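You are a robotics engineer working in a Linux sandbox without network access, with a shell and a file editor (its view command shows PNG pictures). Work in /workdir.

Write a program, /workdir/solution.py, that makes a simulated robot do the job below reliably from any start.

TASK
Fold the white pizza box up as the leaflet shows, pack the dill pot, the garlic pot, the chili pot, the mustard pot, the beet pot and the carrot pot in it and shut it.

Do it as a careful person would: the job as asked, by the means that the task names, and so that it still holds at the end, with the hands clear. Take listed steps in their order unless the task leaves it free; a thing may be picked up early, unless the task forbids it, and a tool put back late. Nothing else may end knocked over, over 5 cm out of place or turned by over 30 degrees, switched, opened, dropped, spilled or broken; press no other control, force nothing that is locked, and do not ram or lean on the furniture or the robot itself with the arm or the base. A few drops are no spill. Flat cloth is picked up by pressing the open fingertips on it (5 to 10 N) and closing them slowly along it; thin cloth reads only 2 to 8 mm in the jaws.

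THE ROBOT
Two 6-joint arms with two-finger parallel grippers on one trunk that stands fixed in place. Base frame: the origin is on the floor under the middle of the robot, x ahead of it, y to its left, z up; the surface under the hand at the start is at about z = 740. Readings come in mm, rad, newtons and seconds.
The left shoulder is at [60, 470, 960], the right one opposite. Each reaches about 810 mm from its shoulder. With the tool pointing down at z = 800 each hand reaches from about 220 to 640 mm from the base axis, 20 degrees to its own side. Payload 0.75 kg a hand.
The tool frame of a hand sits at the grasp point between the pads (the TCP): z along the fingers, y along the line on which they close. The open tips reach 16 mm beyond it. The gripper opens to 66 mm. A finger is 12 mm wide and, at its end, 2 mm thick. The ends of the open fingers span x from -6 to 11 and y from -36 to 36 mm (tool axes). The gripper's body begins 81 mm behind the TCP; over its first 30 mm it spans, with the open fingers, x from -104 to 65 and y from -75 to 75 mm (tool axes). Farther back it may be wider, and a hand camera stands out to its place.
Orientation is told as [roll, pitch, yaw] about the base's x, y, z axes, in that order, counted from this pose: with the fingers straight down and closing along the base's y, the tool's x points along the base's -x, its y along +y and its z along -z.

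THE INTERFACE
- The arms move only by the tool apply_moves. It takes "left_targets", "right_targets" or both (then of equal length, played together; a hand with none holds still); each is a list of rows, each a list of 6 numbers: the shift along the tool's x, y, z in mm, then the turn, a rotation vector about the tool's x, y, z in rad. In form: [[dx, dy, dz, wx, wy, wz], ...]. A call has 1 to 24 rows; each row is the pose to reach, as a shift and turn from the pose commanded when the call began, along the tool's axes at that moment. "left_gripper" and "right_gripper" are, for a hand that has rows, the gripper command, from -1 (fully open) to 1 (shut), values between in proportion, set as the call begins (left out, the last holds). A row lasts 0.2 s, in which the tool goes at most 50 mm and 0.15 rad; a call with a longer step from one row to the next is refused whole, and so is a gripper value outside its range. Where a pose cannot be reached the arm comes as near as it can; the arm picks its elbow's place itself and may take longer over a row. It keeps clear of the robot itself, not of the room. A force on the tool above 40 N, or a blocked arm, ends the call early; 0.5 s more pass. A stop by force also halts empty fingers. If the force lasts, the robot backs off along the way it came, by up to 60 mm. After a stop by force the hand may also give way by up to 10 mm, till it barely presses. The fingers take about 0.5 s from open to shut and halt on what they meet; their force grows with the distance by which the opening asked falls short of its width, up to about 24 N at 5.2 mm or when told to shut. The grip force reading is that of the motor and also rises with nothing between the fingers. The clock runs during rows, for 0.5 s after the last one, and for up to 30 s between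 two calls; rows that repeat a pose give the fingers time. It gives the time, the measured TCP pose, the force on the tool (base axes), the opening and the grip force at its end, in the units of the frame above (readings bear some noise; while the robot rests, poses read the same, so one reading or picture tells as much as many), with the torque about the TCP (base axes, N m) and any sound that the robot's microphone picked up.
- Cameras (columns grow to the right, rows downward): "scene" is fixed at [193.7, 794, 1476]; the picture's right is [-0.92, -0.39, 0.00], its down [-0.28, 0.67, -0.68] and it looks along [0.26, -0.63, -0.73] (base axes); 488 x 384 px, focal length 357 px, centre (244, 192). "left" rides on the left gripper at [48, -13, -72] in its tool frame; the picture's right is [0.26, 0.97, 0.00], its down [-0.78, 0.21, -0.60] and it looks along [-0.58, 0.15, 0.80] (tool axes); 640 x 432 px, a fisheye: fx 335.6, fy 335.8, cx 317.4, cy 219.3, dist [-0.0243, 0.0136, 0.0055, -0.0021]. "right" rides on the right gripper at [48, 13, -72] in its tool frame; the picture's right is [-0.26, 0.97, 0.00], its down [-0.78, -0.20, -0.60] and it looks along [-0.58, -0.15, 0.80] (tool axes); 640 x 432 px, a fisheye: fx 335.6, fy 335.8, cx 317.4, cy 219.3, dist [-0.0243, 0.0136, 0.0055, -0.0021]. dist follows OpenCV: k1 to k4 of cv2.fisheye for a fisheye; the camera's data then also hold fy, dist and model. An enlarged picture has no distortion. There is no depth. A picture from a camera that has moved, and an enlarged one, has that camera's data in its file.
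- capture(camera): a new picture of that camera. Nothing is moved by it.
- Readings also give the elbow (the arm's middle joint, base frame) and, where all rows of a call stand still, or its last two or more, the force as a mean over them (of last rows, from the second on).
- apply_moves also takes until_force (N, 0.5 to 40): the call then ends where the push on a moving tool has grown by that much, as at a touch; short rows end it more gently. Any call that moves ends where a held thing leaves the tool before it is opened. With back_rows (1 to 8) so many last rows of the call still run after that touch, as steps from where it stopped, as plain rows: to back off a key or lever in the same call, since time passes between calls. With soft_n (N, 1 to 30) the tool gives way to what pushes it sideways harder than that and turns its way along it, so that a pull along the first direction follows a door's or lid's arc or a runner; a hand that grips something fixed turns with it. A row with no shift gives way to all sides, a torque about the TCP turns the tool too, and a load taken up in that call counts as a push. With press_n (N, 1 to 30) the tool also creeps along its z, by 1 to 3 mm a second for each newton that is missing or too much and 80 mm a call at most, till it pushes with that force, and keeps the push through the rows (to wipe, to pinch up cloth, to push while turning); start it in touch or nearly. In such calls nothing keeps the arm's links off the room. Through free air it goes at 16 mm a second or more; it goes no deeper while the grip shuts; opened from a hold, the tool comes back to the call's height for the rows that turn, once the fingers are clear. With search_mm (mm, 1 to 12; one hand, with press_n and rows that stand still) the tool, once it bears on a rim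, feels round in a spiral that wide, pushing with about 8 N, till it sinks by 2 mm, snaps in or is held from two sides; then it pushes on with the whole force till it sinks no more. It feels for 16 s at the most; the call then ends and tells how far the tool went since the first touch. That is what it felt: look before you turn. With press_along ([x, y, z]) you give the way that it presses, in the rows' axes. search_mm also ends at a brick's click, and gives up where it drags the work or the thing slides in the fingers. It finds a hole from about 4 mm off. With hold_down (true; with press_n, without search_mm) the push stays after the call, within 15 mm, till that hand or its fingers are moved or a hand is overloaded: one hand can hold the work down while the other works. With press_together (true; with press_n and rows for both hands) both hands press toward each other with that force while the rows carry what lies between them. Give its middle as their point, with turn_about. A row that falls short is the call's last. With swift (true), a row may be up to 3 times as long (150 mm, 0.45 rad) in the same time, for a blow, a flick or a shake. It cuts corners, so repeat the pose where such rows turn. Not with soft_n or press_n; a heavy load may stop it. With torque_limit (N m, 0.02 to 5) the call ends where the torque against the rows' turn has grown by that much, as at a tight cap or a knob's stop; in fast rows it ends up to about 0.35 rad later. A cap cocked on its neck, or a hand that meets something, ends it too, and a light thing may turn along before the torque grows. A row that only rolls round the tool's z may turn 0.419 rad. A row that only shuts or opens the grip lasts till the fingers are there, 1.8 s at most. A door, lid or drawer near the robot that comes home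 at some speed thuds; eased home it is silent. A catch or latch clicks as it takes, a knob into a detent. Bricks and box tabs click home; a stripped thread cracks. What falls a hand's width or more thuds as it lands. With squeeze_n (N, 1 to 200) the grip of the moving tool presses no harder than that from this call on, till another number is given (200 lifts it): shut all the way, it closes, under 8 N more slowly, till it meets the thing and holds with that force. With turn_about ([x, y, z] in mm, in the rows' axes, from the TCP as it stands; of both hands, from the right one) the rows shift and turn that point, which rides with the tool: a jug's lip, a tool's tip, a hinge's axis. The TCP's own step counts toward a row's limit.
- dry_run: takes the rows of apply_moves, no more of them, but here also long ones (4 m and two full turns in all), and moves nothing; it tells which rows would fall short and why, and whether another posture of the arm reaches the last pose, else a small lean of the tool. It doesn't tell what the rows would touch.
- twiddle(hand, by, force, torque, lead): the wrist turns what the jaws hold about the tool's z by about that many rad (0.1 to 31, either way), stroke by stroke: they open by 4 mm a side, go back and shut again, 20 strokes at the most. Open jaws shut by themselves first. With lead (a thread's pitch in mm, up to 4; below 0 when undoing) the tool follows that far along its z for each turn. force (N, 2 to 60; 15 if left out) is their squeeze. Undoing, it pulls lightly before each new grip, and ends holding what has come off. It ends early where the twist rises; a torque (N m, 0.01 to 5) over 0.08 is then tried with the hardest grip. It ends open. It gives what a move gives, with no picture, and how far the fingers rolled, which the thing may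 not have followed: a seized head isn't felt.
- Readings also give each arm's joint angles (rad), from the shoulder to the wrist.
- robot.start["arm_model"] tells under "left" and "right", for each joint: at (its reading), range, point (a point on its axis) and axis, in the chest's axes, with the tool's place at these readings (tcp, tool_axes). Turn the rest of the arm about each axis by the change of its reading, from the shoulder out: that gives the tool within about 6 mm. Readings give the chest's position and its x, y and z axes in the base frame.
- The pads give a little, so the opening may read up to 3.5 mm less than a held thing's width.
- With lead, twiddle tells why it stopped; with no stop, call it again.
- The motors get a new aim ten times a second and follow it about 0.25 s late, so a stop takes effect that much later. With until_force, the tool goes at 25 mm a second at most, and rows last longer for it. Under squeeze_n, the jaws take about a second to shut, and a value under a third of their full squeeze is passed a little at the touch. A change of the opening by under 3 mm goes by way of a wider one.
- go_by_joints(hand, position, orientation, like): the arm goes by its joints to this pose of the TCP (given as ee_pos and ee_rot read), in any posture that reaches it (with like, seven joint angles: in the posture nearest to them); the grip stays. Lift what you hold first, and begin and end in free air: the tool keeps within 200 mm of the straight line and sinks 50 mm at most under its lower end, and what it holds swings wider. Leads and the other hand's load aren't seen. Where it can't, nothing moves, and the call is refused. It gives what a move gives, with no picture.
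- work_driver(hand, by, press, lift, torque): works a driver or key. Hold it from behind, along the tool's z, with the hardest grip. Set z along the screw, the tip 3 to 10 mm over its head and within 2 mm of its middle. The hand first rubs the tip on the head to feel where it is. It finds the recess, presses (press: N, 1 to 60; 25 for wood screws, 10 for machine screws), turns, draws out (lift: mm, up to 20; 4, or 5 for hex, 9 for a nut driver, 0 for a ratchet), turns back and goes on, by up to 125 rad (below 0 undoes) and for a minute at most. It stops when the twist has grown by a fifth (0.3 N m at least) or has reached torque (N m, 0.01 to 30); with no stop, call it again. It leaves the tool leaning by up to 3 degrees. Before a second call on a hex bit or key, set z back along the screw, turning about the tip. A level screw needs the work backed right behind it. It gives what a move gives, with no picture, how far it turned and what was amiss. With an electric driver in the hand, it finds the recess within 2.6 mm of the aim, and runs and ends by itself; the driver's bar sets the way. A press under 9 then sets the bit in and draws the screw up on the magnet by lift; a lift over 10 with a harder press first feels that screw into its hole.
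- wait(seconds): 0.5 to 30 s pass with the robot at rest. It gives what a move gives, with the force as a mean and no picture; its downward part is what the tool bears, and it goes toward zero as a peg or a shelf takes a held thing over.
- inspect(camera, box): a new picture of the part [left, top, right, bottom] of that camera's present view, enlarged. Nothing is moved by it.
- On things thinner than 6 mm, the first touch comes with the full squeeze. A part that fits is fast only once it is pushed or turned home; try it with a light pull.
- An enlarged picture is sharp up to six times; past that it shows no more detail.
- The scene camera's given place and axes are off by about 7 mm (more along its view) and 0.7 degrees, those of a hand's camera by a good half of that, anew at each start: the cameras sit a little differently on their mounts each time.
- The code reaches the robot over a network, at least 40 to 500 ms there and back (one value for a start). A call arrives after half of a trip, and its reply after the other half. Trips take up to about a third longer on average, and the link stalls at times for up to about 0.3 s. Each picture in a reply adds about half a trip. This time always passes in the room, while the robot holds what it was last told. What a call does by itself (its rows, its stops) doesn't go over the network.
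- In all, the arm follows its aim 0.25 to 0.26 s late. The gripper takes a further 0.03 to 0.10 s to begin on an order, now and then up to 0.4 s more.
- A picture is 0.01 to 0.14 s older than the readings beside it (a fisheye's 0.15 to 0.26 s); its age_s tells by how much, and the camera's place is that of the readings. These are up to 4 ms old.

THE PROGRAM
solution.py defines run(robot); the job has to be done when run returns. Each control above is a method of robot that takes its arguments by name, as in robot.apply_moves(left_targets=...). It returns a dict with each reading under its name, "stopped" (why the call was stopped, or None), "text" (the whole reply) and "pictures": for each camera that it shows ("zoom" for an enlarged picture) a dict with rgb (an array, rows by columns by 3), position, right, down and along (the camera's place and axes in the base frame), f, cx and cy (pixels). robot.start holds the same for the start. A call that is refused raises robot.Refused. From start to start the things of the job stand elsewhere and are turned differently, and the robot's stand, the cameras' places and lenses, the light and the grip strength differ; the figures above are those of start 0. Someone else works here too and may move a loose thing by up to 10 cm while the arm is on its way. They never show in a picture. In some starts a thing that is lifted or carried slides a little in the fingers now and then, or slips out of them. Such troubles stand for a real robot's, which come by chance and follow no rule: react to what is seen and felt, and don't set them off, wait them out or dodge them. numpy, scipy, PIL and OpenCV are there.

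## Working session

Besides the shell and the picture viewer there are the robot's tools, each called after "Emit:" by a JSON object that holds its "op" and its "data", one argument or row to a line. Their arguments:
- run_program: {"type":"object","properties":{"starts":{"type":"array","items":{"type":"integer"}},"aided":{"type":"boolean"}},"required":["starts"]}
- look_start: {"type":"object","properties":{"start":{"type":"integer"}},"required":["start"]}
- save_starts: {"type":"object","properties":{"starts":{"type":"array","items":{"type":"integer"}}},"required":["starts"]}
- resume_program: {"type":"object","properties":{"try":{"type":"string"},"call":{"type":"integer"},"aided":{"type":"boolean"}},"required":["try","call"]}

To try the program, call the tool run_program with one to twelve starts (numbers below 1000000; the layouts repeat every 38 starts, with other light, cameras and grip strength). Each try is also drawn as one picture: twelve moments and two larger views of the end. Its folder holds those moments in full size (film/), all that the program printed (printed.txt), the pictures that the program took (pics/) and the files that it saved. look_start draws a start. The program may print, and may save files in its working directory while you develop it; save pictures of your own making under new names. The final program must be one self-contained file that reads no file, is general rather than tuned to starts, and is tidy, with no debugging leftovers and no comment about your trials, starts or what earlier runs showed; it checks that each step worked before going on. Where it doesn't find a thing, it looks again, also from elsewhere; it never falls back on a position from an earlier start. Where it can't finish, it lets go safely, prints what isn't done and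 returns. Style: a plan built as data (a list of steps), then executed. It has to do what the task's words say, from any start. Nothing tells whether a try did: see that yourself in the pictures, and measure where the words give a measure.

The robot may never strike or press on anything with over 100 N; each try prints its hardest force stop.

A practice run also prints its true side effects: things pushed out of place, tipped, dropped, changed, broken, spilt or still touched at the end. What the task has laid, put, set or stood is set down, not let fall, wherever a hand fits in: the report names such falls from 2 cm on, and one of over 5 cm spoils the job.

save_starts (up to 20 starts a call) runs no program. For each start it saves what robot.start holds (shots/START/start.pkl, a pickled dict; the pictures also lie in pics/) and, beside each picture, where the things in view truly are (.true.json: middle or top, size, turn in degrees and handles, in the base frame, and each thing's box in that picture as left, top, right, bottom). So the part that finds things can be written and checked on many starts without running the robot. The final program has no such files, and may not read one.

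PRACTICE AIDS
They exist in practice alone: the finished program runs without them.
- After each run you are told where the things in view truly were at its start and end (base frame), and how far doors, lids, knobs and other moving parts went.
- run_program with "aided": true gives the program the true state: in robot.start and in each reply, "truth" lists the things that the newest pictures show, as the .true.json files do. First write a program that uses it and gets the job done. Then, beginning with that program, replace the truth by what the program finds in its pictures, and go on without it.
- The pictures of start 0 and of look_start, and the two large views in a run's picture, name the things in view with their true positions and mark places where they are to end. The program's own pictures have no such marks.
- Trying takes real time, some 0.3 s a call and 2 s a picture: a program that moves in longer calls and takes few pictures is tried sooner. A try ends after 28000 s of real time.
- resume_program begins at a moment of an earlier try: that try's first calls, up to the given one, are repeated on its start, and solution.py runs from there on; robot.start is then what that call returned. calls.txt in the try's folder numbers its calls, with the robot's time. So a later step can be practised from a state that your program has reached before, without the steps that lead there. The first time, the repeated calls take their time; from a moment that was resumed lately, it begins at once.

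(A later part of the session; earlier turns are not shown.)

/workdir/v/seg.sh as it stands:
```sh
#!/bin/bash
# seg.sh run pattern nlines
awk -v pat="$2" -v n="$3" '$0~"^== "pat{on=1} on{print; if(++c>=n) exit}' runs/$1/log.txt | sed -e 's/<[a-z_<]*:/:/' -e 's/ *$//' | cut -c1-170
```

```bash
cd /workdir; for s in 2 13 5 17; do echo "--- $s"; v/seg.sh 053_start$s "roll the" 400 | awk '/__init__/{on=1} on{print; if(++c>=26) exit}'; done
```

```text
--- 2
898 __init__: R -14 -113 60 w 0/26 F 10 -4 8 | 93 20 71 114 109 82 80 | -1 -1 -1
899 press: R -16 -113 61 w 0/26 F 2 0 2 | 93 19 69 113 108 81 80 | -2 -2 -2  !! stopped in row 1 (left hand): the held thing left the tool;
900 press: R -15 -113 60 w 0/25 F 2 0 11 | 93 18 72 110 107 81 80 | -2 -1 -2
901 press: A -14 -0 4 B 21 -1 33 ph 40 w 45/0 F 4 5 4 | 92 17 72 105 103 81 80 | -3 -1 -2
902 press: A -15 -1 4 B 28 -1 39 ph 39 w 56/0 F -0 -4 2 | 92 16 72 104 102 81 80 | -3 -1 -1
903 press: A -15 -1 3 B 35 -1 45 ph 39 w 66/0 F -1 -1 5 | 92 16 72 103 101 81 80 | -3 -1 -1
904 roll_front: A -56 5 73 B 11 5 74 ph 0 w 66/0 F -0 -0 -3 | 92 13 70 102 100 81 80 | -3 -2 -2
905 roll_front: A -32 3 71 B 16 3 71 ph 0 w 48/0 F -2 -3 0 | 92 13 71 101 99 81 80 | -3 -2 -2
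906 roll_front: A -31 3 56 B 13 3 56 ph 1 w 44/0 F 0 0 1 | 92 13 79 100 98 81 80 | -3 -2 -2
907 roll_front: A -28 5 52 B 12 5 53 ph 1 w 40/0 F -0 -1 12 | 91 13 87 97 96 81 80 | -3 -2 -2
908 press: A -34 5 38 B 1 6 38 ph 1 w 35/1 F -1 0 11 | 90 19 105 91 91 83 83 | -3 -1 -2
909 press: A -33 5 34 B -2 5 34 ph 1 w 31/12 F -1 -1 16 | 90 21 108 91 91 83 83 | -3 -2 -2
910 press: A -28 5 28 B 1 5 28 ph 0 w 28/17 F -5 -7 14 | 89 27 114 90 90 85 85 | -1 -2 -3
911 press: A -21 6 26 B 1 6 26 ph 0 w 22/13 F -3 -6 15 | 89 36 116 90 90 86 86 | -1 -1 -2
912 press: A -14 7 21 B 1 7 21 ph 1 w 15/5 F -1 -1 9 | 90 46 121 90 90 87 87 | -0 -1 -2
913 press: A -14 7 19 B 1 7 19 ph 1 w 14/13 F 1 3 -0 | 90 44 124 90 90 87 87 | -0 -2 -1  !! stopped in row 2 (left hand): the held thing left the tool;
914 press: A -13 5 18 B -2 5 18 ph 0 w 11/10 F 2 5 6 | 90 52 123 90 90 88 88 | -2 -4 0
915 jaws: A -12 3 18 B -4 3 18 ph 0 w 8/33 F 1 4 6 | 91 58 122 90 90 88 88 | -4 -6 1
916 press: R -14 -113 58 w 0/26 F -1 -0 17 | 91 58 121 90 90 88 88 | -4 -6 1
917 press: R -14 -113 57 w 0/26 F -0 2 22 | 90 59 120 90 90 88 88 | -4 -7 1
918 jaws: A -13 -4 12 B -4 -3 12 ph -0 w 9/12 F 1 1 1 | 90 70 110 90 90 88 88 | -6 -6 2 1
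919 press: R -13 -114 56 w 0/26 F -3 2 24 | 90 76 103 90 90 89 89 | -5 -7 2 2
920 press: R -13 -114 55 w 0/26 F -6 3 32 | 90 83 97 90 90 89 89 | -5 -7 2 2 !! heard: click, click
921 jaws: A -13 -5 11 B -4 -5 11 ph -0 w 9/16 F 1 1 2 | 90 88 93 90 90 89 89 | -5 -7 2 2
922 leave: R -13 -114 56 w 0/25 F 2 -1 1 | 90 86 94 90 90 89 89 | -5 -7 3
923 leave: R 19 -131 133 w 0/26 F -4 2 -2 | 90 84 96 90 90 89 89 | -5 -8 2
--- 13
881 __init__: R -9 -101 50 w 0/25 F 3 -2 2 | 88 7 68 89 89 81 77 | -12 1 -0
882 press: R -7 -109 34 w 0/25 F 0 -0 0 | 88 7 68 89 89 81 77 | -12 1 -0
883 press: R 3 -113 17 w 0/26 F -0 1 1 | 88 7 68 89 89 81 77 | -12 1 -0
884 press: R 9 -114 5 w 0/25 F -2 -0 6 | 88 7 68 89 89 81 77 | -13 1 0
885 press: R 9 -114 5 w 0/25 F -3 1 5 | 88 7 68 89 89 81 77 | -13 1 0
886 press: R 10 -114 5 w 0/25 F -3 2 6 | 88 7 68 89 89 81 77 | -13 1 0
887 press: A -15 -0 3 B 18 -0 31 ph 40 w 43/0 F 4 4 8 | 73 7 68 86 85 81 77 | -13 1 0
888 press: A -16 -1 3 B 26 -1 38 ph 40 w 55/0 F 1 1 8 | 52 7 68 81 81 81 77 | -13 1 0
889 press: A -18 -1 3 B 32 -2 44 ph 39 w 65/0 F 0 -0 6 | 49 7 68 81 81 81 77 | -14 0 -0
890 roll_front: A -57 -0 63 B 9 -0 63 ph -0 w 65/0 F 0 0 -2 | 44 6 68 81 81 81 77 | -31 -1 1
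891 roll_front: A -32 -0 62 B 16 -0 62 ph -0 w 48/0 F -3 -3 1 | 44 6 68 81 81 81 77 | -31 -1 1
892 roll_front: A -32 -1 48 B 12 -1 48 ph 0 w 44/0 F 0 0 2 | 44 6 68 81 81 81 77 | -31 -1 1
893 roll_front: A -32 -0 38 B 8 -0 38 ph 0 w 40/0 F 1 -0 2 | 43 6 68 81 81 81 77 | -32 -1 1
894 press: R 10 -116 5 w 0/25 F -0 -0 9 | 43 6 68 81 81 81 77 | -32 -1 1
895 press: R 10 -116 5 w 0/25 F -1 -1 7 | 42 6 68 81 81 81 77 | -33 -1 1
896 press: R 10 -116 5 w 0/25 F -1 -0 7 | 42 6 68 81 81 81 77 | -33 -1 1
897 press: R 10 -116 5 w 0/25 F -3 1 7 | 42 6 68 81 80 81 77 | -33 -1 1
898 press: R 10 -116 5 w 0/25 F -2 0 7 | 41 6 68 81 80 81 77 | -34 -1 1
899 press: A -38 -6 17 B -3 -6 17 ph -1 w 35/0 F 0 -1 0 | 40 7 72 81 71 81 76 | -43 -1 -4
900 press: A -39 -6 13 B -5 -6 13 ph -1 w 34/0 F -2 -3 1 | 44 7 72 81 72 81 75 | -44 0 -4
901 press: A -32 -3 11 B -6 -3 10 ph -1 w 26/2 F -3 -4 3 | 49 7 72 81 73 81 73 | -39 3 -2
902 press: A -29 -1 11 B -5 -1 11 ph -1 w 24/10 F -4 -4 10 | 53 7 72 80 74 81 72 | -35 5 -1
903 press: A -28 0 11 B -5 0 11 ph -1 w 23/30 F -6 -5 12 | 53 7 71 80 74 81 72 | -35 6 -0
904 press: A -27 1 12 B -4 1 12 ph -1 w 23/30 F -7 -5 14 | 53 7 71 80 74 81 72 | -34 6 -0
905 jaws: A -27 1 11 B -4 1 11 ph -1 w 23/30 F -8 -6 14 | 53 7 71 80 74 81 72 | -34 6 -0
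>> Trouble (roll the inner wall over until its tabs click): the inner wall is not in the fingers
--- 5
1091 __init__: R -14 -114 61 w 0/24 F 5 -1 5 | 91 6 72 93 92 82 77 | -12 3 -0
1092 press: R -15 -112 60 w 0/24 F 7 -0 17 | 91 8 72 94 92 82 78 | -12 3 -0
1093 press: A -15 -1 3 B 17 -1 30 ph 40 w 42/0 F 2 7 8 | 91 8 72 94 92 82 78 | -12 3 -0
1094 press: A -15 -1 4 B 26 -2 38 ph 39 w 54/0 F -1 -2 5 | 91 8 73 94 92 82 78 | -13 3 0
1095 press: A -16 -1 4 B 35 -2 45 ph 39 w 65/0 F -2 -4 7 | 91 8 73 94 92 82 78 | -13 3 0
1096 roll_front: A -59 1 64 B 8 1 63 ph -0 w 66/0 F -0 0 -2 | 92 5 54 102 98 81 78 | -13 3 0
1097 roll_front: A -41 6 62 B 7 6 62 ph -0 w 48/2 F -5 -2 1 | 90 4 56 90 91 81 78 | 3 0 -9
1098 roll_front: A -40 7 56 B 5 7 56 ph 0 w 45/2 F -5 -4 21 | 90 4 62 90 90 81 78 | 5 -1 -10
1099 roll_front: A -38 8 56 B 7 7 57 ph 1 w 44/14 F -9 -8 32 | 90 5 62 90 90 81 78 | 5 -1 -10 1
1100 press: R -15 -111 60 w 0/24 F 10 -3 23 | 89 5 62 90 89 81 78 | 6 0 -11 1
1101 press: A -40 5 45 B 8 4 46 ph 1 w 48/10 F 1 2 -0 | 83 6 71 88 88 81 78 | -1 1 -10  !! stopped in row 2 (left hand): the force on the tool passed its limit at 46 N ;
1102 press: A -31 3 41 B 5 3 41 ph 1 w 36/0 F 0 1 2 | 48 6 72 79 78 81 78 | -32 8 -7
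1103 press: A -27 2 37 B 5 2 37 ph 1 w 32/4 F 1 -0 7 | 46 6 72 79 75 81 78 | -35 8 -7 3
1104 press: A -24 4 31 B 4 4 31 ph 1 w 27/3 F 2 3 2 | 57 6 72 81 77 79 74 | -35 8 -5 24 !! stopped in row 2 (left hand): the held thing left the tool;
1105 press: A -27 -3 23 B -1 -3 23 ph -0 w 26/3 F -1 -3 2 | 45 6 79 76 69 79 71 | -42 3 -4 27 !! stopped in row 2 (left hand): the held thing left the tool;
1106 press: A -23 4 27 B 5 4 27 ph 1 w 28/6 F 3 3 3 | 42 5 82 76 66 79 69 | -36 6 -3  !! stopped in row 2 (left hand): the held thing left the tool;
1107 press: A -21 5 27 B 4 5 27 ph 0 w 25/30 F -6 -6 17 | 52 9 74 78 69 78 65 | -35 7 -4 11
1108 press: A -20 6 26 B 4 6 27 ph 0 w 25/30 F -6 -7 20 | 52 9 73 78 70 78 65 | -35 7 -4 11
1109 press: A -20 6 26 B 5 6 26 ph 0 w 24/29 F -6 -7 19 | 52 10 72 78 70 78 65 | -35 7 -4 11
1110 jaws: A -19 6 26 B 5 6 27 ph 0 w 24/29 F -6 -6 20 | 52 10 71 78 70 78 65 | -34 8 -4 12
>> Trouble (roll the inner wall over until its tabs click): the inner wall is not in the fingers
1111 let_go: R -13 -108 61 w 20/0 F -3 1 -3 | 56 10 66 | -33 9 -5 16
1112 let_go: R 24 -133 87 w 20/0 F -3 1 -2 | 70 10 46 | -23 8 -5 30
1113 rise: R 25 -134 116 w 20/0 F -3 1 -2 | 70 10 46 | -23 8 -5 30
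1114 swing: R 26 -134 112 w 20/0 F 0 0 -0 | 70 9 45 | -23 8 -5 30
1115 swing: R 192 59 211 w 66/0 F -3 2 -1 | 71 9 44 | -22 8 -4 31
--- 17
1004 __init__: R -11 -113 53 w 0/21 F 3 -1 2 | 92 1 75 102 99 79 77 | -13 4 0
1005 press: R -7 -121 30 w 0/22 F 1 -1 1 | 92 1 75 102 100 79 77 | -13 4 0
1006 press: R -0 -125 10 w 0/21 F 1 -2 4 | 92 1 75 102 100 79 77 | -13 4 0
1007 press: R 0 -126 10 w 0/21 F -3 1 8 | 92 2 75 102 100 79 77 | -13 4 0  !! right hand out of reach, : row 1 (row 1: the arm would meet the robot's body; short by 17.0 
>> Trouble (roll the inner wall over until its tabs click): the robot is in its own way
1008 let_go: R 2 -126 10 w 19/0 F -6 1 2 | 92 2 75 | -13 4 0
1009 let_go: R 24 -132 11 w 20/0 F -3 1 -3 | 92 2 75 | -13 4 0  !! right hand out of reach, : row 3 (row 3: the arm would meet the robot's body; short by 9.0 mm and 0.0 r
>> The right hand is not clear: the robot is in its own way
1010 let_go: A -20 -3 3 B 19 -3 37 ph 41 w 51/1 F 3 3 1 | 65 2 76 | -16 3 -0
1011 let_go: A -54 -3 37 B -16 -4 69 ph 40 w 50/0 F 2 4 -3 | 75 2 76 | -30 3 0 6
1012 rise: A -55 -2 112 B -17 -2 145 ph 40 w 50/0 F -0 -1 -2 | 52 2 76 | -29 5 0
1013 swing: A -217 -114 269 B -153 -130 269 ph 0 w 66/0 F 1 3 0 | 52 2 76 | -29 5 0
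1014 swing: l 366 275 288 w 66/0 F -3 2 -2
1015 jaws: l 366 274 288 w 66/0 F -2 2 -2
1016 TRACK 1 True [388.2 223.1] -6.0 fw=52 wt=2 iw=76 ls=79 lfe=81 lbe=81 rs=77 rfe=81 rbe=83  0.0s
1017 swing: l 307 260 79 w 44/0 F -0 -0 1
1018 to: l 305 262 24 w 44/0 F 1 -1 1
1019 to: l 305 262 22 w 44/0 F -2 1 1
1020 jaws: l 305 262 22 w 2/28 F -1 2 1
1021 move_box: l 325 234 25 w 2/28 F -2 2 1
1022 to: l 324 233 24 w 2/28 F 2 -0 1
1023 jaws: l 324 234 23 w 30/0 F -1 1 1
1024 rise: l 324 234 77 w 30/0 F -0 0 -2
1025 swing: l 429 251 122 w 66/0 F -3 2 0
1026 jaws: l 429 251 122 w 66/0 F -3 2 0
1027 TRACK 1 True [415. 225.] -6.0 fw=51 wt=2 iw=76 ls=86 lfe=84 lbe=81 rs=77 rfe=81 rbe=83  0.0s
```

```bash
cd /workdir; for s in 7 8 12 22 27 30 31 36; do echo "--- $s"; v/seg.sh 053_start$s "roll the" 400 | awk '/ph 40/&&!on{on=1} on&&!/swing: R|to: R/{print; if(++c>=17||/Trouble/) exit}' | cut -c1-125; done
```

```text
--- 7
952 press: A -13 -2 3 B 16 -2 27 ph 40 w 38/5 F 2 2 24 | 94 15 70 119 111 80 79 | 1 -2 -1
953 press: A -12 -2 3 B 16 -2 27 ph 40 w 37/4 F 1 2 22 | 94 15 70 117 111 80 79 | 1 -2 -1
961 __init__: R -16 -98 62 w 0/25 F 4 -1 7 | 94 16 73 115 112 80 79 | -1 -0 -1
962 press: R -17 -98 62 w 0/26 F 4 -1 17 | 94 16 73 115 112 80 79 | -1 -0 -1
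963 press: A -14 -0 4 B 24 -0 36 ph 40 w 50/0 F 4 7 7 | 94 13 77 112 111 80 79 | -1 -0 -1
964 press: A -15 -1 4 B 36 -2 45 ph 39 w 65/0 F 1 -3 6 | 94 12 78 111 111 80 79 | -1 -0 -1
965 roll_front: A -57 1 66 B 9 1 65 ph -0 w 66/0 F 0 1 -2 | 94 12 79 110 111 80 80 | -1 -0 -1
966 roll_front: A -33 0 63 B 15 0 63 ph -0 w 48/0 F -2 -3 0 | 94 12 79 110 111 80 80 | -1 -0 -1
967 roll_front: A -32 -0 54 B 12 -0 54 ph -0 w 44/1 F -1 -4 14 | 94 12 80 110 111 80 80 | -1 -0 -1
968 roll_front: A -31 0 53 B 10 1 53 ph 0 w 41/3 F -5 -9 29 | 93 12 82 110 111 81 81 | -1 0 -1
969 press: R -17 -98 61 w 0/26 F 3 -0 22 | 93 13 82 110 111 81 81 | -1 0 -1
970 press: A -29 1 53 B 8 1 53 ph 1 w 37/0 F -1 -2 4 | 92 12 85 110 110 82 82 | 1 0 -2  !! stopped in row 2 (left hand): the 
971 press: A -27 5 51 B 8 5 52 ph 1 w 35/1 F -3 -9 28 | 92 11 88 109 109 83 83 | 2 3 -2
>> Trouble (roll the inner wall over until its tabs click): the inner wall does not fold down
--- 8
970 press: A -14 1 4 B 16 1 30 ph 40 w 39/6 F 3 5 19 | 93 12 76 115 111 82 81 | 0 0 0
971 press: A -14 1 5 B 16 0 30 ph 40 w 39/6 F 2 3 21 | 93 12 76 115 111 82 81 | 0 0 0
979 __init__: R -12 -100 57 w 0/16 F 11 -3 7 | 94 10 76 115 112 81 80 | -2 -1 -1
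980 press: R -14 -100 57 w 0/17 F 15 -3 20 | 94 12 76 115 112 81 80 | -2 -1 -2
981 press: A -18 -0 4 B 21 -1 37 ph 40 w 51/0 F 1 3 9 | 94 9 76 115 111 81 80 | -3 -2 -2
982 press: A -18 -1 5 B 32 -1 46 ph 40 w 64/0 F 1 -0 10 | 94 7 76 114 111 81 80 | -4 -2 -2
983 roll_front: A -57 -2 61 B 9 -2 61 ph -0 w 66/0 F -0 0 -1 | 94 3 68 117 117 80 80 | -4 -1 -2
984 roll_front: A -45 4 62 B 4 5 61 ph -1 w 49/2 F -7 -4 2 | 92 1 74 102 103 79 80 | 5 -3 -9
985 roll_front: A -40 7 59 B 5 6 59 ph 0 w 44/1 F -7 -6 19 | 90 1 80 90 90 79 80 | 8 -3 -12
986 roll_front: A -37 8 58 B 7 7 59 ph 1 w 44/8 F -9 -10 31 | 88 1 83 89 89 79 80 | 8 -2 -13 1
987 press: R -15 -99 57 w 0/16 F 10 -3 12 | 88 1 84 89 89 79 80 | 8 -2 -13 1
988 press: A -41 10 56 B 18 5 57 ph 1 w 59/0 F -0 -2 1 | 61 2 91 83 83 79 80 | -1 5 -22  !! stopped in row 2 (left hand): the
989 press: A -27 1 37 B 8 1 38 ph 1 w 35/1 F 1 -0 4 | 26 3 113 82 77 79 80 | -32 7 -19
990 press: A -28 -1 26 B 4 -1 26 ph 0 w 31/1 F 0 -0 3 | 18 2 101 82 57 79 81 | -47 10 -19
991 press: A -26 -0 21 B 3 -0 21 ph 0 w 29/0 F -2 -2 1 | 18 1 91 82 50 79 77 | -52 11 -18
992 press: A -20 1 17 B 0 1 17 ph -0 w 20/0 F -0 -1 0 | 19 1 82 82 42 79 71 | -54 13 -18  !! stopped in row 2 (left hand): th
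993 press: A -20 1 16 B 0 1 17 ph 0 w 20/0 F -2 -3 1 | 19 1 82 82 42 79 71 | -54 13 -18
--- 12
937 press: A -12 -1 4 B 17 -2 28 ph 40 w 38/5 F 3 1 21 | 94 16 73 118 112 80 79 | 1 -1 -0
938 press: A -10 -2 4 B 17 -2 28 ph 41 w 36/7 F 4 4 19 | 94 14 73 111 109 80 79 | 1 -1 -0
947 __init__: R -15 -113 60 w 0/25 F 4 -1 6 | 94 14 76 111 109 80 79 | -3 0 -0
948 press: R -16 -113 59 w 0/26 F 5 -0 17 | 94 14 76 111 109 80 79 | -3 0 -0
949 press: A -15 -2 4 B 24 -2 36 ph 40 w 50/0 F 3 4 8 | 93 13 78 109 109 80 80 | -3 -0 -0
950 press: A -16 -2 4 B 35 -3 46 ph 40 w 65/0 F -1 -1 6 | 93 12 79 108 109 80 80 | -3 -0 -0
951 roll_front: A -58 -2 60 B 8 -2 60 ph -0 w 66/0 F 1 1 -7 | 94 12 59 117 117 79 80 | -4 0 -0 1
952 roll_front: A -42 4 60 B 6 5 60 ph -0 w 48/1 F -5 -1 -2 | 94 10 58 111 113 79 79 | 10 -2 -7
953 roll_front: A -39 5 58 B 6 5 58 ph 0 w 45/1 F -8 -6 21 | 92 10 62 101 102 79 80 | 12 -2 -9
954 roll_front: A -36 7 57 B 9 6 58 ph 1 w 44/13 F -8 -11 32 | 90 12 64 92 91 79 80 | 12 -1 -9 1
955 press: R -18 -112 64 w 0/27 F 5 -1 12 | 79 12 76 87 87 79 80 | 12 -1 -9 1
956 press: A -36 -5 20 B -1 -5 20 ph -1 w 35/0 F 0 0 3 | 26 7 84 76 58 80 76 | -53 -2 -5
957 press: A -36 -6 13 B -5 -6 12 ph -1 w 31/1 F -0 0 3 | 33 7 84 76 63 80 74 | -49 -2 -5
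958 press: A -37 -1 16 B 2 -1 15 ph -1 w 39/0 F 2 1 1 | 37 9 81 76 64 80 68 | -47 1 -1  !! stopped in row 2 (left hand): the 
959 press: A -27 1 19 B -1 1 19 ph 0 w 26/1 F 0 1 1 | 38 8 80 76 61 80 67 | -43 3 -3
960 press: A -22 3 20 B 0 3 20 ph 1 w 23/7 F -2 -3 6 | 40 9 71 76 60 80 63 | -41 6 -4
961 press: A -22 3 20 B -1 4 20 ph 1 w 21/29 F -4 -5 12 | 40 12 67 76 59 80 63 | -41 6 -4
--- 22
917 press: A -12 -1 3 B 17 -1 27 ph 40 w 37/4 F 5 6 21 | 94 16 73 115 110 81 80 | 1 -1 -0
918 press: A -11 -1 4 B 17 -1 27 ph 40 w 36/7 F 6 5 18 | 93 16 73 112 109 81 80 | 1 -1 -0
927 __init__: R -14 -113 60 w 0/24 F 4 -1 6 | 93 16 75 112 109 81 80 | -2 -0 -0
928 press: R -16 -113 60 w 0/23 F 6 -1 16 | 93 16 75 112 109 81 80 | -2 -0 -0
929 press: R -16 -113 59 w 0/23 F 6 -1 20 | 93 17 75 112 109 81 80 | -2 -0 -0
930 press: A -15 -1 3 B 20 -1 32 ph 40 w 45/0 F 1 1 11 | 93 16 78 108 108 81 80 | -2 -0 -0
931 press: A -15 -1 3 B 27 -1 38 ph 39 w 55/0 F 2 3 8 | 93 15 79 107 108 81 81 | -2 -0 -0
932 press: A -15 -1 3 B 35 -1 44 ph 39 w 64/0 F 3 3 8 | 93 15 79 107 108 81 81 | -3 -0 -0
933 roll_front: A -56 -6 54 B 10 -6 53 ph -1 w 66/0 F -1 -2 -7 | 93 15 79 110 111 81 81 | -3 -1 -0 7
934 roll_front: A -40 -2 56 B 10 -3 55 ph -1 w 50/7 F -5 -6 -1 | 87 9 94 89 89 81 81 | 7 -1 -5 9
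935 roll_front: A -37 2 46 B 11 1 46 ph 0 w 48/18 F -1 4 1 | 86 2 104 89 89 81 81 | 7 0 -5 5
936 roll_front: A -38 4 39 B 9 4 40 ph 0 w 47/29 F 0 4 3 | 87 -1 109 89 89 82 82 | 4 0 -4 3
937 press: R -17 -114 59 w 0/23 F 4 -2 15 | 87 -1 109 89 89 82 82 | 3 0 -3 2
938 press: R -17 -114 59 w 0/23 F 4 -0 7 | 87 -2 109 89 89 82 82 | 2 0 -3 2
939 press: A -41 2 30 B 5 2 30 ph 0 w 46/32 F 1 1 11 | 87 -1 112 89 89 82 82 | 1 -3 -3 1
940 press: A -40 -2 13 B -5 -2 12 ph -1 w 35/18 F 1 4 1 | 90 7 130 90 90 86 86 | -9 -4 1 8
941 press: A -36 -3 9 B -5 -3 8 ph -1 w 31/26 F -2 -1 -0 | 90 15 130 90 90 86 86 | -7 -5 1 8
--- 27
921 press: A -10 -1 5 B 18 -1 29 ph 40 w 38/8 F 5 4 19 | 93 12 74 111 107 82 81 | 1 -0 -0
922 press: A -7 -5 3 B 17 -4 24 ph 40 w 32/5 F -0 -2 2 | 92 7 74 107 101 82 79 | -4 -1 1  !! stopped in row 1 (left hand): th
923 press: A -9 -4 4 B 16 -4 25 ph 40 w 32/3 F 4 2 4 | 91 5 74 96 94 82 79 | -4 -1 1
932 __init__: R -16 -112 63 w 0/23 F 3 -2 6 | 91 5 78 95 94 79 78 | -11 7 1
933 press: R -16 -112 62 w 0/23 F 9 -1 19 | 92 7 81 96 94 79 78 | -11 7 1
934 press: A -20 3 4 B 15 3 33 ph 39 w 45/0 F 0 -1 4 | 91 8 83 96 94 79 78 | -11 7 1
935 press: A -20 3 4 B 23 2 39 ph 39 w 55/0 F -1 -1 5 | 91 8 85 96 94 79 79 | -11 7 1
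936 press: A -20 3 4 B 30 2 46 ph 39 w 66/0 F 0 0 4 | 91 8 88 95 94 80 79 | -11 7 1
937 roll_front: A -55 -1 68 B 10 -1 67 ph -0 w 66/0 F -0 -0 -5 | 94 8 78 110 110 79 79 | -1 5 -3 10
938 roll_front: A -38 4 68 B 11 3 68 ph -0 w 50/11 F -6 -5 -2 | 85 1 99 88 88 80 80 | 6 7 -8 12
939 roll_front: A -39 8 58 B 10 8 58 ph 0 w 49/27 F -1 3 3 | 85 -2 103 88 88 80 80 | 4 8 -7 8
940 roll_front: A -41 11 48 B 8 11 49 ph 1 w 49/26 F 0 4 4 | 85 -2 105 88 88 81 81 | 2 8 -6 5
941 press: R -18 -115 61 w 0/23 F 1 -1 19 | 85 -2 106 89 89 81 81 | 1 8 -5 4
942 press: A -44 11 37 B 4 11 37 ph 1 w 48/24 F -0 4 9 | 85 -2 107 89 89 81 81 | -2 5 -4 1
943 press: A -43 11 36 B 5 11 36 ph 1 w 48/24 F -4 -2 17 | 85 -2 108 89 89 82 82 | -2 5 -4 1
944 press: A -41 11 35 B 6 11 36 ph 1 w 48/28 F -10 -11 23 | 85 -1 109 89 89 82 82 | -1 5 -5 3
945 press: A -35 10 17 B 3 9 17 ph 0 w 38/27 F -3 1 -0 | 90 3 129 90 90 86 86 | -2 5 -4 7
--- 30
894 press: A -11 -0 5 B 17 -1 28 ph 40 w 37/9 F 5 5 21 | 93 12 77 109 107 82 81 | 1 -1 -0
895 press: A -9 -4 2 B 19 -4 26 ph 40 w 36/0 F -1 -2 6 | 88 7 77 91 91 82 80 | -6 -2 -0  !! stopped in row 1 (left hand): the
896 press: A -11 -4 3 B 14 -4 24 ph 39 w 34/2 F 3 -0 5 | 90 6 77 90 90 82 80 | -8 -3 -0
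905 __init__: R -13 -113 58 w 0/25 F 4 -1 4 | 88 6 77 89 89 82 80 | -17 3 -0
906 press: R -15 -113 57 w 0/26 F 5 -1 14 | 90 6 77 90 90 82 80 | -17 3 -0
907 press: R -16 -113 57 w 0/26 F 1 1 20 | 90 7 77 90 91 82 80 | -17 3 -0
908 press: A -18 4 4 B 16 3 32 ph 40 w 44/0 F 1 1 4 | 90 7 77 90 90 82 80 | -17 3 -0
909 press: A -19 4 4 B 23 3 39 ph 40 w 55/0 F 2 3 3 | 90 7 77 90 90 82 80 | -17 3 -0
910 press: A -19 4 4 B 31 3 46 ph 39 w 65/0 F 1 -0 2 | 90 7 77 90 90 82 80 | -18 3 -0
911 roll_front: A -56 3 72 B 9 4 72 ph -0 w 66/0 F -0 -0 -2 | 55 3 69 82 82 81 78 | -25 0 -2
912 roll_front: A -32 3 70 B 16 3 70 ph 0 w 48/0 F -3 -4 0 | 54 3 69 81 82 81 78 | -25 -0 -2
913 roll_front: A -31 4 55 B 13 4 55 ph 0 w 44/0 F -0 0 1 | 54 3 69 81 82 81 78 | -25 -0 -2
914 roll_front: A -32 3 44 B 8 3 45 ph 0 w 40/0 F 2 0 1 | 51 3 70 80 82 81 78 | -27 0 -2
915 press: R -4 -123 21 w 0/25 F 0 1 0 | 51 3 70 80 82 81 78 | -28 0 -1
916 press: R -4 -123 21 w 0/25 F -1 -0 1 | 51 3 70 80 82 81 78 | -28 -0 -2
917 press: R -3 -123 21 w 0/26 F 1 0 0 | 51 3 70 80 82 81 78 | -28 -0 -2
918 press: R -3 -123 21 w 0/25 F 0 -0 1 | 51 3 70 80 82 81 78 | -28 -0 -2
--- 31
863 press: A -15 -2 4 B 13 -2 28 ph 40 w 37/3 F 1 2 23 | 94 12 71 113 109 80 79 | -0 -3 -1
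864 press: A -13 -4 4 B 15 -3 28 ph 40 w 36/0 F 3 2 20 | 91 7 71 92 92 80 79 | -3 -3 -0
871 __init__: R -15 -111 60 w 0/22 F 6 -2 6 | 92 9 71 103 102 80 79 | -6 0 -0
872 press: R -16 -110 59 w 0/22 F 11 -2 18 | 93 14 75 106 104 80 79 | -7 -0 -0
873 press: A -15 -1 2 B 18 -1 30 ph 40 w 43/0 F 5 8 6 | 93 14 75 105 104 80 79 | -7 -0 -0
874 press: A -16 -2 3 B 26 -2 37 ph 39 w 55/0 F -3 -5 5 | 93 13 76 105 104 80 79 | -9 -0 0
875 press: A -16 -2 2 B 34 -2 44 ph 40 w 65/0 F -3 -1 6 | 93 13 76 105 104 80 79 | -9 -0 0
876 roll_front: A -59 1 66 B 7 1 66 ph 0 w 66/1 F 0 1 -2 | 94 7 46 109 106 79 77 | -12 0 1
877 roll_front: A -42 7 66 B 7 8 66 ph -0 w 49/1 F -7 -3 1 | 91 6 47 93 93 79 77 | 1 -1 -7
878 roll_front: A -44 8 56 B 1 8 56 ph -0 w 45/5 F -6 -2 10 | 90 6 60 90 91 79 77 | 3 -2 -9
879 roll_front: A -40 9 57 B 4 9 57 ph 0 w 44/17 F -8 -7 24 | 88 8 61 89 89 79 77 | 3 -1 -10
880 press: A -38 -4 20 B -0 -4 20 ph -1 w 38/1 F 1 1 0 | 56 6 65 81 79 79 77 | -30 1 -9  !! stopped in row 2 (left hand): the
881 press: A -36 -4 20 B -1 -4 20 ph -1 w 35/0 F 1 0 1 | 54 6 65 81 79 79 77 | -31 1 -9  !! stopped in row 1 (left hand): the
882 press: A -34 -1 25 B 1 -1 25 ph -0 w 35/0 F 3 3 -1 | 53 6 65 81 78 79 77 | -31 1 -9
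883 press: A -31 -0 21 B 1 -0 21 ph 0 w 32/0 F 0 -0 2 | 49 6 65 81 76 79 77 | -34 1 -8
884 press: A -28 1 23 B -1 1 23 ph 0 w 27/8 F -3 -4 11 | 52 8 65 81 75 79 74 | -33 1 -7 1
885 press: A -23 4 23 B -0 4 23 ph -0 w 23/14 F -7 -8 18 | 64 9 62 83 79 79 70 | -30 3 -6 12
--- 36
892 press: A -13 -1 5 B 15 -1 28 ph 40 w 37/3 F 2 2 20 | 93 11 75 110 109 80 80 | 0 0 0
893 press: A -13 -1 5 B 15 -1 29 ph 40 w 37/2 F 2 3 20 | 93 11 75 110 109 80 80 | 0 0 0
901 __init__: R -14 -112 61 w 0/19 F 10 -3 10 | 94 13 75 110 109 80 80 | -1 -0 -1
902 press: R -15 -112 61 w 0/20 F 11 -1 19 | 94 16 74 111 109 80 80 | -2 -0 -1
903 press: A -15 -0 5 B 23 -0 37 ph 40 w 50/0 F 0 2 8 | 94 13 74 111 109 80 79 | -2 -0 -1
904 press: A -15 -1 5 B 34 -1 46 ph 40 w 65/0 F 1 2 9 | 94 12 74 111 109 80 79 | -2 -0 -1
905 roll_front: A -57 -2 61 B 9 -2 61 ph -0 w 66/0 F -0 0 -3 | 94 8 62 118 114 79 79 | -3 0 -1
906 roll_front: A -41 5 62 B 7 5 61 ph -0 w 48/2 F -4 -2 0 | 93 6 71 104 104 79 79 | 13 -3 -10
907 roll_front: A -39 6 59 B 6 6 59 ph 0 w 45/0 F -8 -6 21 | 92 6 74 102 102 79 79 | 15 -3 -11
908 roll_front: A -38 7 58 B 6 7 59 ph 1 w 44/9 F -10 -13 35 | 92 7 75 100 100 79 79 | 15 -3 -12
909 press: R -16 -112 61 w 0/20 F 9 -2 12 | 92 8 76 96 96 79 79 | 15 -3 -12
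910 press: A -40 9 57 B 7 8 59 ph 1 w 47/0 F -0 0 5 | 89 8 88 89 89 79 79 | 13 -1 -14  !! stopped in row 2 (left hand): the f
911 press: A -30 9 57 B 5 8 57 ph 1 w 35/1 F -6 -8 37 | 78 7 93 87 87 79 79 | 9 -0 -15 2
>> Trouble (roll the inner wall over until its tabs click): the inner wall does not fold down
```

```bash
cd /workdir; for s in 2 30; do echo "--- $s"; v/seg.sh 053_start$s "fold up the back" 400 | awk '/__init__/{on=1} on&&!/swing: R|to: R/{print; if(++c>=30||/Trouble|Not yet|==/) exit}' | cut -c1-150; done; grep -h ">> " runs/053_start*/log.txt | cut -c1-170 | sort | uniq -c | sort -rn | head -30
```

```text
--- 2
1227 __init__: R -117 36 10 w 0/26 F -2 1 10 | -0 0 94 74 71 89 89 82 77 89 | 0 0 0
1228 press: R -117 37 7 w 0/25 F -1 0 21 | -0 0 94 74 71 89 89 82 77 90 | -3 1 0
1229 swing: A 208 -0 77 B 238 -0 77 ph -0 w 30/0 F -0 -1 1 | -0 0 94 74 71 89 89 82 77 90 | -3 0 -0
1230 to: A 206 -1 15 B 236 -1 15 ph 0 w 30/0 F -0 -1 1 | -0 -1 94 74 71 89 89 82 77 90 | -3 0 -0
1231 to: A 206 -1 14 B 236 -1 14 ph 0 w 30/0 F -0 -1 0 | -0 -1 94 74 71 89 89 82 77 90 | -3 0 -0
1232 to: A 207 1 14 B 236 1 14 ph 0 w 30/0 F 1 -2 -2 | -0 -1 94 74 71 89 89 82 77 90 | -3 0 -0
1233 to: A 207 2 14 B 237 1 14 ph 0 w 30/0 F 0 -2 -2 | -0 -1 94 74 71 89 89 82 77 90 | -3 0 -0
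1234 to: A 207 1 14 B 237 2 14 ph -0 w 30/0 F 0 -2 -2 | -0 -1 94 74 71 89 89 82 77 90 | -3 0 -0
1235 raise_lid: A 217 0 14 B 219 0 14 ph 0 w 2/33 F 0 -2 0 | -0 -0 90 74 71 89 89 82 77 90 | -3 0 -0
1236 raise_lid: A 100 4 190 B 101 4 191 ph 50 w 2/33 F 0 3 -6 | -0 44 72 74 71 89 89 82 77 90 | -2 1 0 1
1237 wait: A 100 3 192 B 101 3 193 ph 50 w 2/34 F 1 3 -3 | -0 36 74 74 71 89 89 82 77 90 | -2 1 0
1238 raise_lid: A 186 1 116 B 187 1 117 ph 21 w 2/34 F -2 -2 -0 | -0 18 79 74 71 89 89 82 77 90 | -2 0 0
1239 jaws: A 169 0 109 B 206 0 123 ph 21 w 40/0 F -1 -2 -1 | -0 15 79 74 71 89 89 82 77 90 | -2 0 0
1240 raise_lid: A 137 1 154 B 199 1 177 ph 21 w 66/0 F 0 -0 -2 | -0 15 79 74 71 89 89 82 77 90 | -2 -0 0
1241 rise<look<_l2: A 136 3 257 B 197 2 280 ph 21 w 66/0 F -0 -0 -1 | -0 15 79 74 71 89 89 83 77 90 | -2 -0 0
1242 swing: l 381 278 280 w 66/0 F 0 0 -0
1243 jaws: l 381 277 282 w 66/0 F 0 -0 -1
1244 TRACK 1 True [396.3 150.2] -7.0 fw=90 wt=80 iw=99 l=15 lf=79 ls=89 lfe=90 lbe=83 llw=74 rs=89 rfe=90 rbe=77 rlw=71  0.0s
1245 swing: A 179 -1 110 B 241 -1 87 ph -20 w 66/0 F 0 -1 1 | -0 15 79 74 71 89 89 83 77 90 | 0 0 0
1246 to: A 155 -0 44 B 217 0 21 ph -20 w 66/0 F 1 -0 2 | -0 12 79 74 71 89 89 83 77 90 | -1 -0 -0
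1247 push_to: A 13 -0 206 B 75 0 184 ph -20 w 66/1 F 1 0 -2 | -0 55 79 74 71 89 89 83 77 90 | -1 -0 -0
1248 push_to: A -143 0 195 B -81 1 173 ph -20 w 66/0 F 2 3 -1 | -0 55 79 74 71 89 89 83 77 90 | -1 0 -0
1249 wait: A -145 -2 196 B -83 -2 174 ph -20 w 66/0 F 0 2 1 | -0 55 79 74 71 89 89 83 77 90 | -1 -0 -0
1250 raise_lid: A 28 0 201 B 90 -0 178 ph -20 w 66/0 F -1 -4 -0 | -0 55 79 74 71 89 89 83 77 90 | -1 -0 -0
1251 raise_lid: A 61 1 180 B 123 1 158 ph -20 w 66/0 F -1 -1 2 | -0 55 79 74 71 89 89 83 77 90 | -1 -0 -0
1252 raise_lid: A 85 2 246 B 146 2 223 ph -20 w 66/0 F -0 -0 -3 | -0 55 79 74 71 89 89 83 77 90 | -1 -0 -0
1253 leave: R -115 37 7 w 0/26 F -6 2 9 | -0 55 79 74 71 89 89 83 77 90 | -1 -0 -0
1254 leave: R -140 39 84 w 0/26 F 5 -2 -2 | -0 55 79 74 71 89 89 83 77 90 | -4 1 -0
1257 rise<look<_l2: A 86 2 281 B 148 2 259 ph -20 w 66/0 F 0 0 -1 | -0 19 89 74 71 89 89 83 79 90 | -4 1 -0
1258 swing: l 381 276 282 w 66/0 F -4 2 -2
--- 30
1438 __init__: R -117 34 8 w 0/23 F -3 2 1 | -0 -0 94 62 61 89 89 80 81 90 | 0 0 0
1439 press: R -117 34 4 w 0/23 F -4 1 13 | -0 -0 94 62 61 89 89 80 81 90 | 0 0 0
1440 press: R -117 34 4 w 0/23 F -2 1 19 | -0 -0 94 62 61 89 89 80 81 90 | 0 0 0
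1441 swing: A 207 -1 75 B 237 -0 75 ph -0 w 30/0 F 0 0 1 | -0 -0 94 62 61 89 89 80 81 90 | 0 0 0
1442 to: A 207 1 14 B 237 1 14 ph 0 w 30/0 F 0 -1 1 | -0 -0 94 62 61 89 89 80 81 90 | 0 0 0
1443 to: A 206 -0 14 B 236 -0 14 ph 0 w 30/0 F 1 2 1 | -0 -0 94 62 61 89 89 80 81 90 | 0 0 0
1444 to: A 206 0 14 B 236 0 14 ph -0 w 30/0 F -0 0 -2 | -0 -0 94 62 61 89 89 80 81 90 | 0 0 0
1445 raise_lid: A 220 0 15 B 222 0 15 ph 0 w 2/32 F 0 -5 1 | -0 -0 90 62 61 89 89 80 81 90 | 0 0 0
1446 raise_lid: A 103 1 195 B 104 1 196 ph 50 w 2/32 F 2 2 -3 | -0 26 76 62 61 88 89 80 81 90 | 0 0 -0
1447 wait: A 102 0 195 B 103 0 197 ph 51 w 2/32 F 0 3 -2 | -0 26 76 62 61 89 89 80 81 90 | 0 0 -0
1448 raise_lid: A 188 1 118 B 190 1 119 ph 21 w 2/32 F 0 -5 -0 | -0 13 80 62 61 89 89 80 81 90 | 0 0 -0
1449 jaws: A 171 1 111 B 208 1 125 ph 21 w 40/0 F -1 0 0 | -0 9 80 62 61 89 89 80 81 90 | 0 0 -0
1450 raise_lid: A 139 1 158 B 201 1 181 ph 21 w 66/0 F -0 0 -0 | -0 9 80 62 61 89 89 80 81 90 | 1 1 0
1451 rise<look<_l2: A 138 1 261 B 199 2 283 ph 20 w 66/0 F 0 -0 -2 | -0 9 80 62 61 89 89 82 81 90 | 1 1 0
1452 swing: l 383 279 282 w 66/0 F 1 -1 -2
1453 jaws: l 383 279 282 w 66/0 F 1 -0 -1
1454 TRACK 1 True [395.3 150.4] -7.0 fw=90 wt=81 iw=98 l=9 lf=80 ls=89 lfe=90 lbe=82 llw=62 rs=89 rfe=90 rbe=81 rlw=61  0.0s
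1455 swing: A 174 -2 99 B 236 -2 77 ph -19 w 66/0 F 0 -1 1 | -0 7 80 62 61 89 89 82 81 90 | 0 0 0
1456 swing: A 182 -0 92 B 243 0 69 ph -20 w 66/0 F -0 0 1 | -0 7 80 62 61 89 89 82 81 90 | 0 0 0
1457 to: A 158 -0 27 B 220 0 5 ph -20 w 66/0 F 2 -1 1 | -0 4 80 62 61 89 89 82 81 90 | 0 0 0
1458 push_to: A 30 1 200 B 92 1 178 ph -20 w 66/0 F 0 1 -3 | -0 29 80 62 61 89 89 82 81 90 | 0 0 0
1459 push_to: A -142 -1 195 B -80 -1 173 ph -20 w 66/0 F 2 4 0 | -0 33 80 62 61 89 89 82 81 90 | 0 0 0
1460 wait: A -143 -3 196 B -82 -3 174 ph -20 w 66/0 F 1 0 1 | -0 33 80 62 61 89 89 82 81 90 | 0 0 0
1461 raise_lid: A 28 0 198 B 90 0 175 ph -20 w 66/0 F -0 -1 1 | -0 17 80 62 61 89 89 82 81 90 | 0 0 0
1462 raise_lid: A 60 0 180 B 123 0 157 ph -20 w 66/0 F 0 -0 1 | -0 15 80 62 61 89 89 82 81 90 | 0 0 0
1463 raise_lid: A 87 1 246 B 149 1 224 ph -20 w 66/0 F -1 -1 -1 | -0 15 80 62 61 89 89 82 81 90 | 0 0 0
1464 leave: R -117 34 5 w 0/23 F -5 2 4 | -0 15 80 62 61 89 89 82 81 90 | 0 -0 -0
1465 leave: R -141 36 84 w 0/23 F 5 -2 -2 | -0 15 80 62 61 89 89 82 81 90 | -1 1 0
1468 rise<look<_l2: A 88 0 282 B 150 1 260 ph -19 w 66/0 F -0 -1 -1 | 43 15 80 62 61 89 89 85 85 90 | -1 1 0
1469 swing: l 380 281 280 w 66/0 F -2 2 -2
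     17 >> Trouble (roll the inner wall over until its tabs click): the inner wall is not in the fingers
      9 >> Not yet done: fold up the back wall and the lid
      8 >> Not done: roll the inner wall over until its tabs click; fold up the right lid wing; fold up the left lid wing; fold up the lid flap; fold up the back wall and the lid
      7 >> Trouble (roll the inner wall over until its tabs click): the inner wall does not fold down
      5 >> The right hand is not clear: the robot is in its own way
      5 >> Not yet done: roll the inner wall over until its tabs click
      4 >> Trouble (roll the inner wall over until its tabs click): the right hand met something
      4 >> Trouble (roll the inner wall over until its tabs click): it found no way there; nothing moved
      3 >> Not done: fold up the back wall and the lid; pack the six pots; shut the lid
      2 >> Trouble (roll the inner wall over until its tabs click): the right hand cannot reach there
      2 >> Not yet done: shut the lid
      1 >> Trouble (roll the inner wall over until its tabs click): the robot is in its own way
      1 >> Trouble (pack the six pots): the chili pot is not in the fingers
      1 >> Trouble (move pots out of the way): the carrot pot is not in the fingers
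      1 >> Trouble (move pots out of the way): the beet pot is not in the fingers
      1 >> The right hand is not clear: the right hand met something
      1 >> Not done: shut the lid
```

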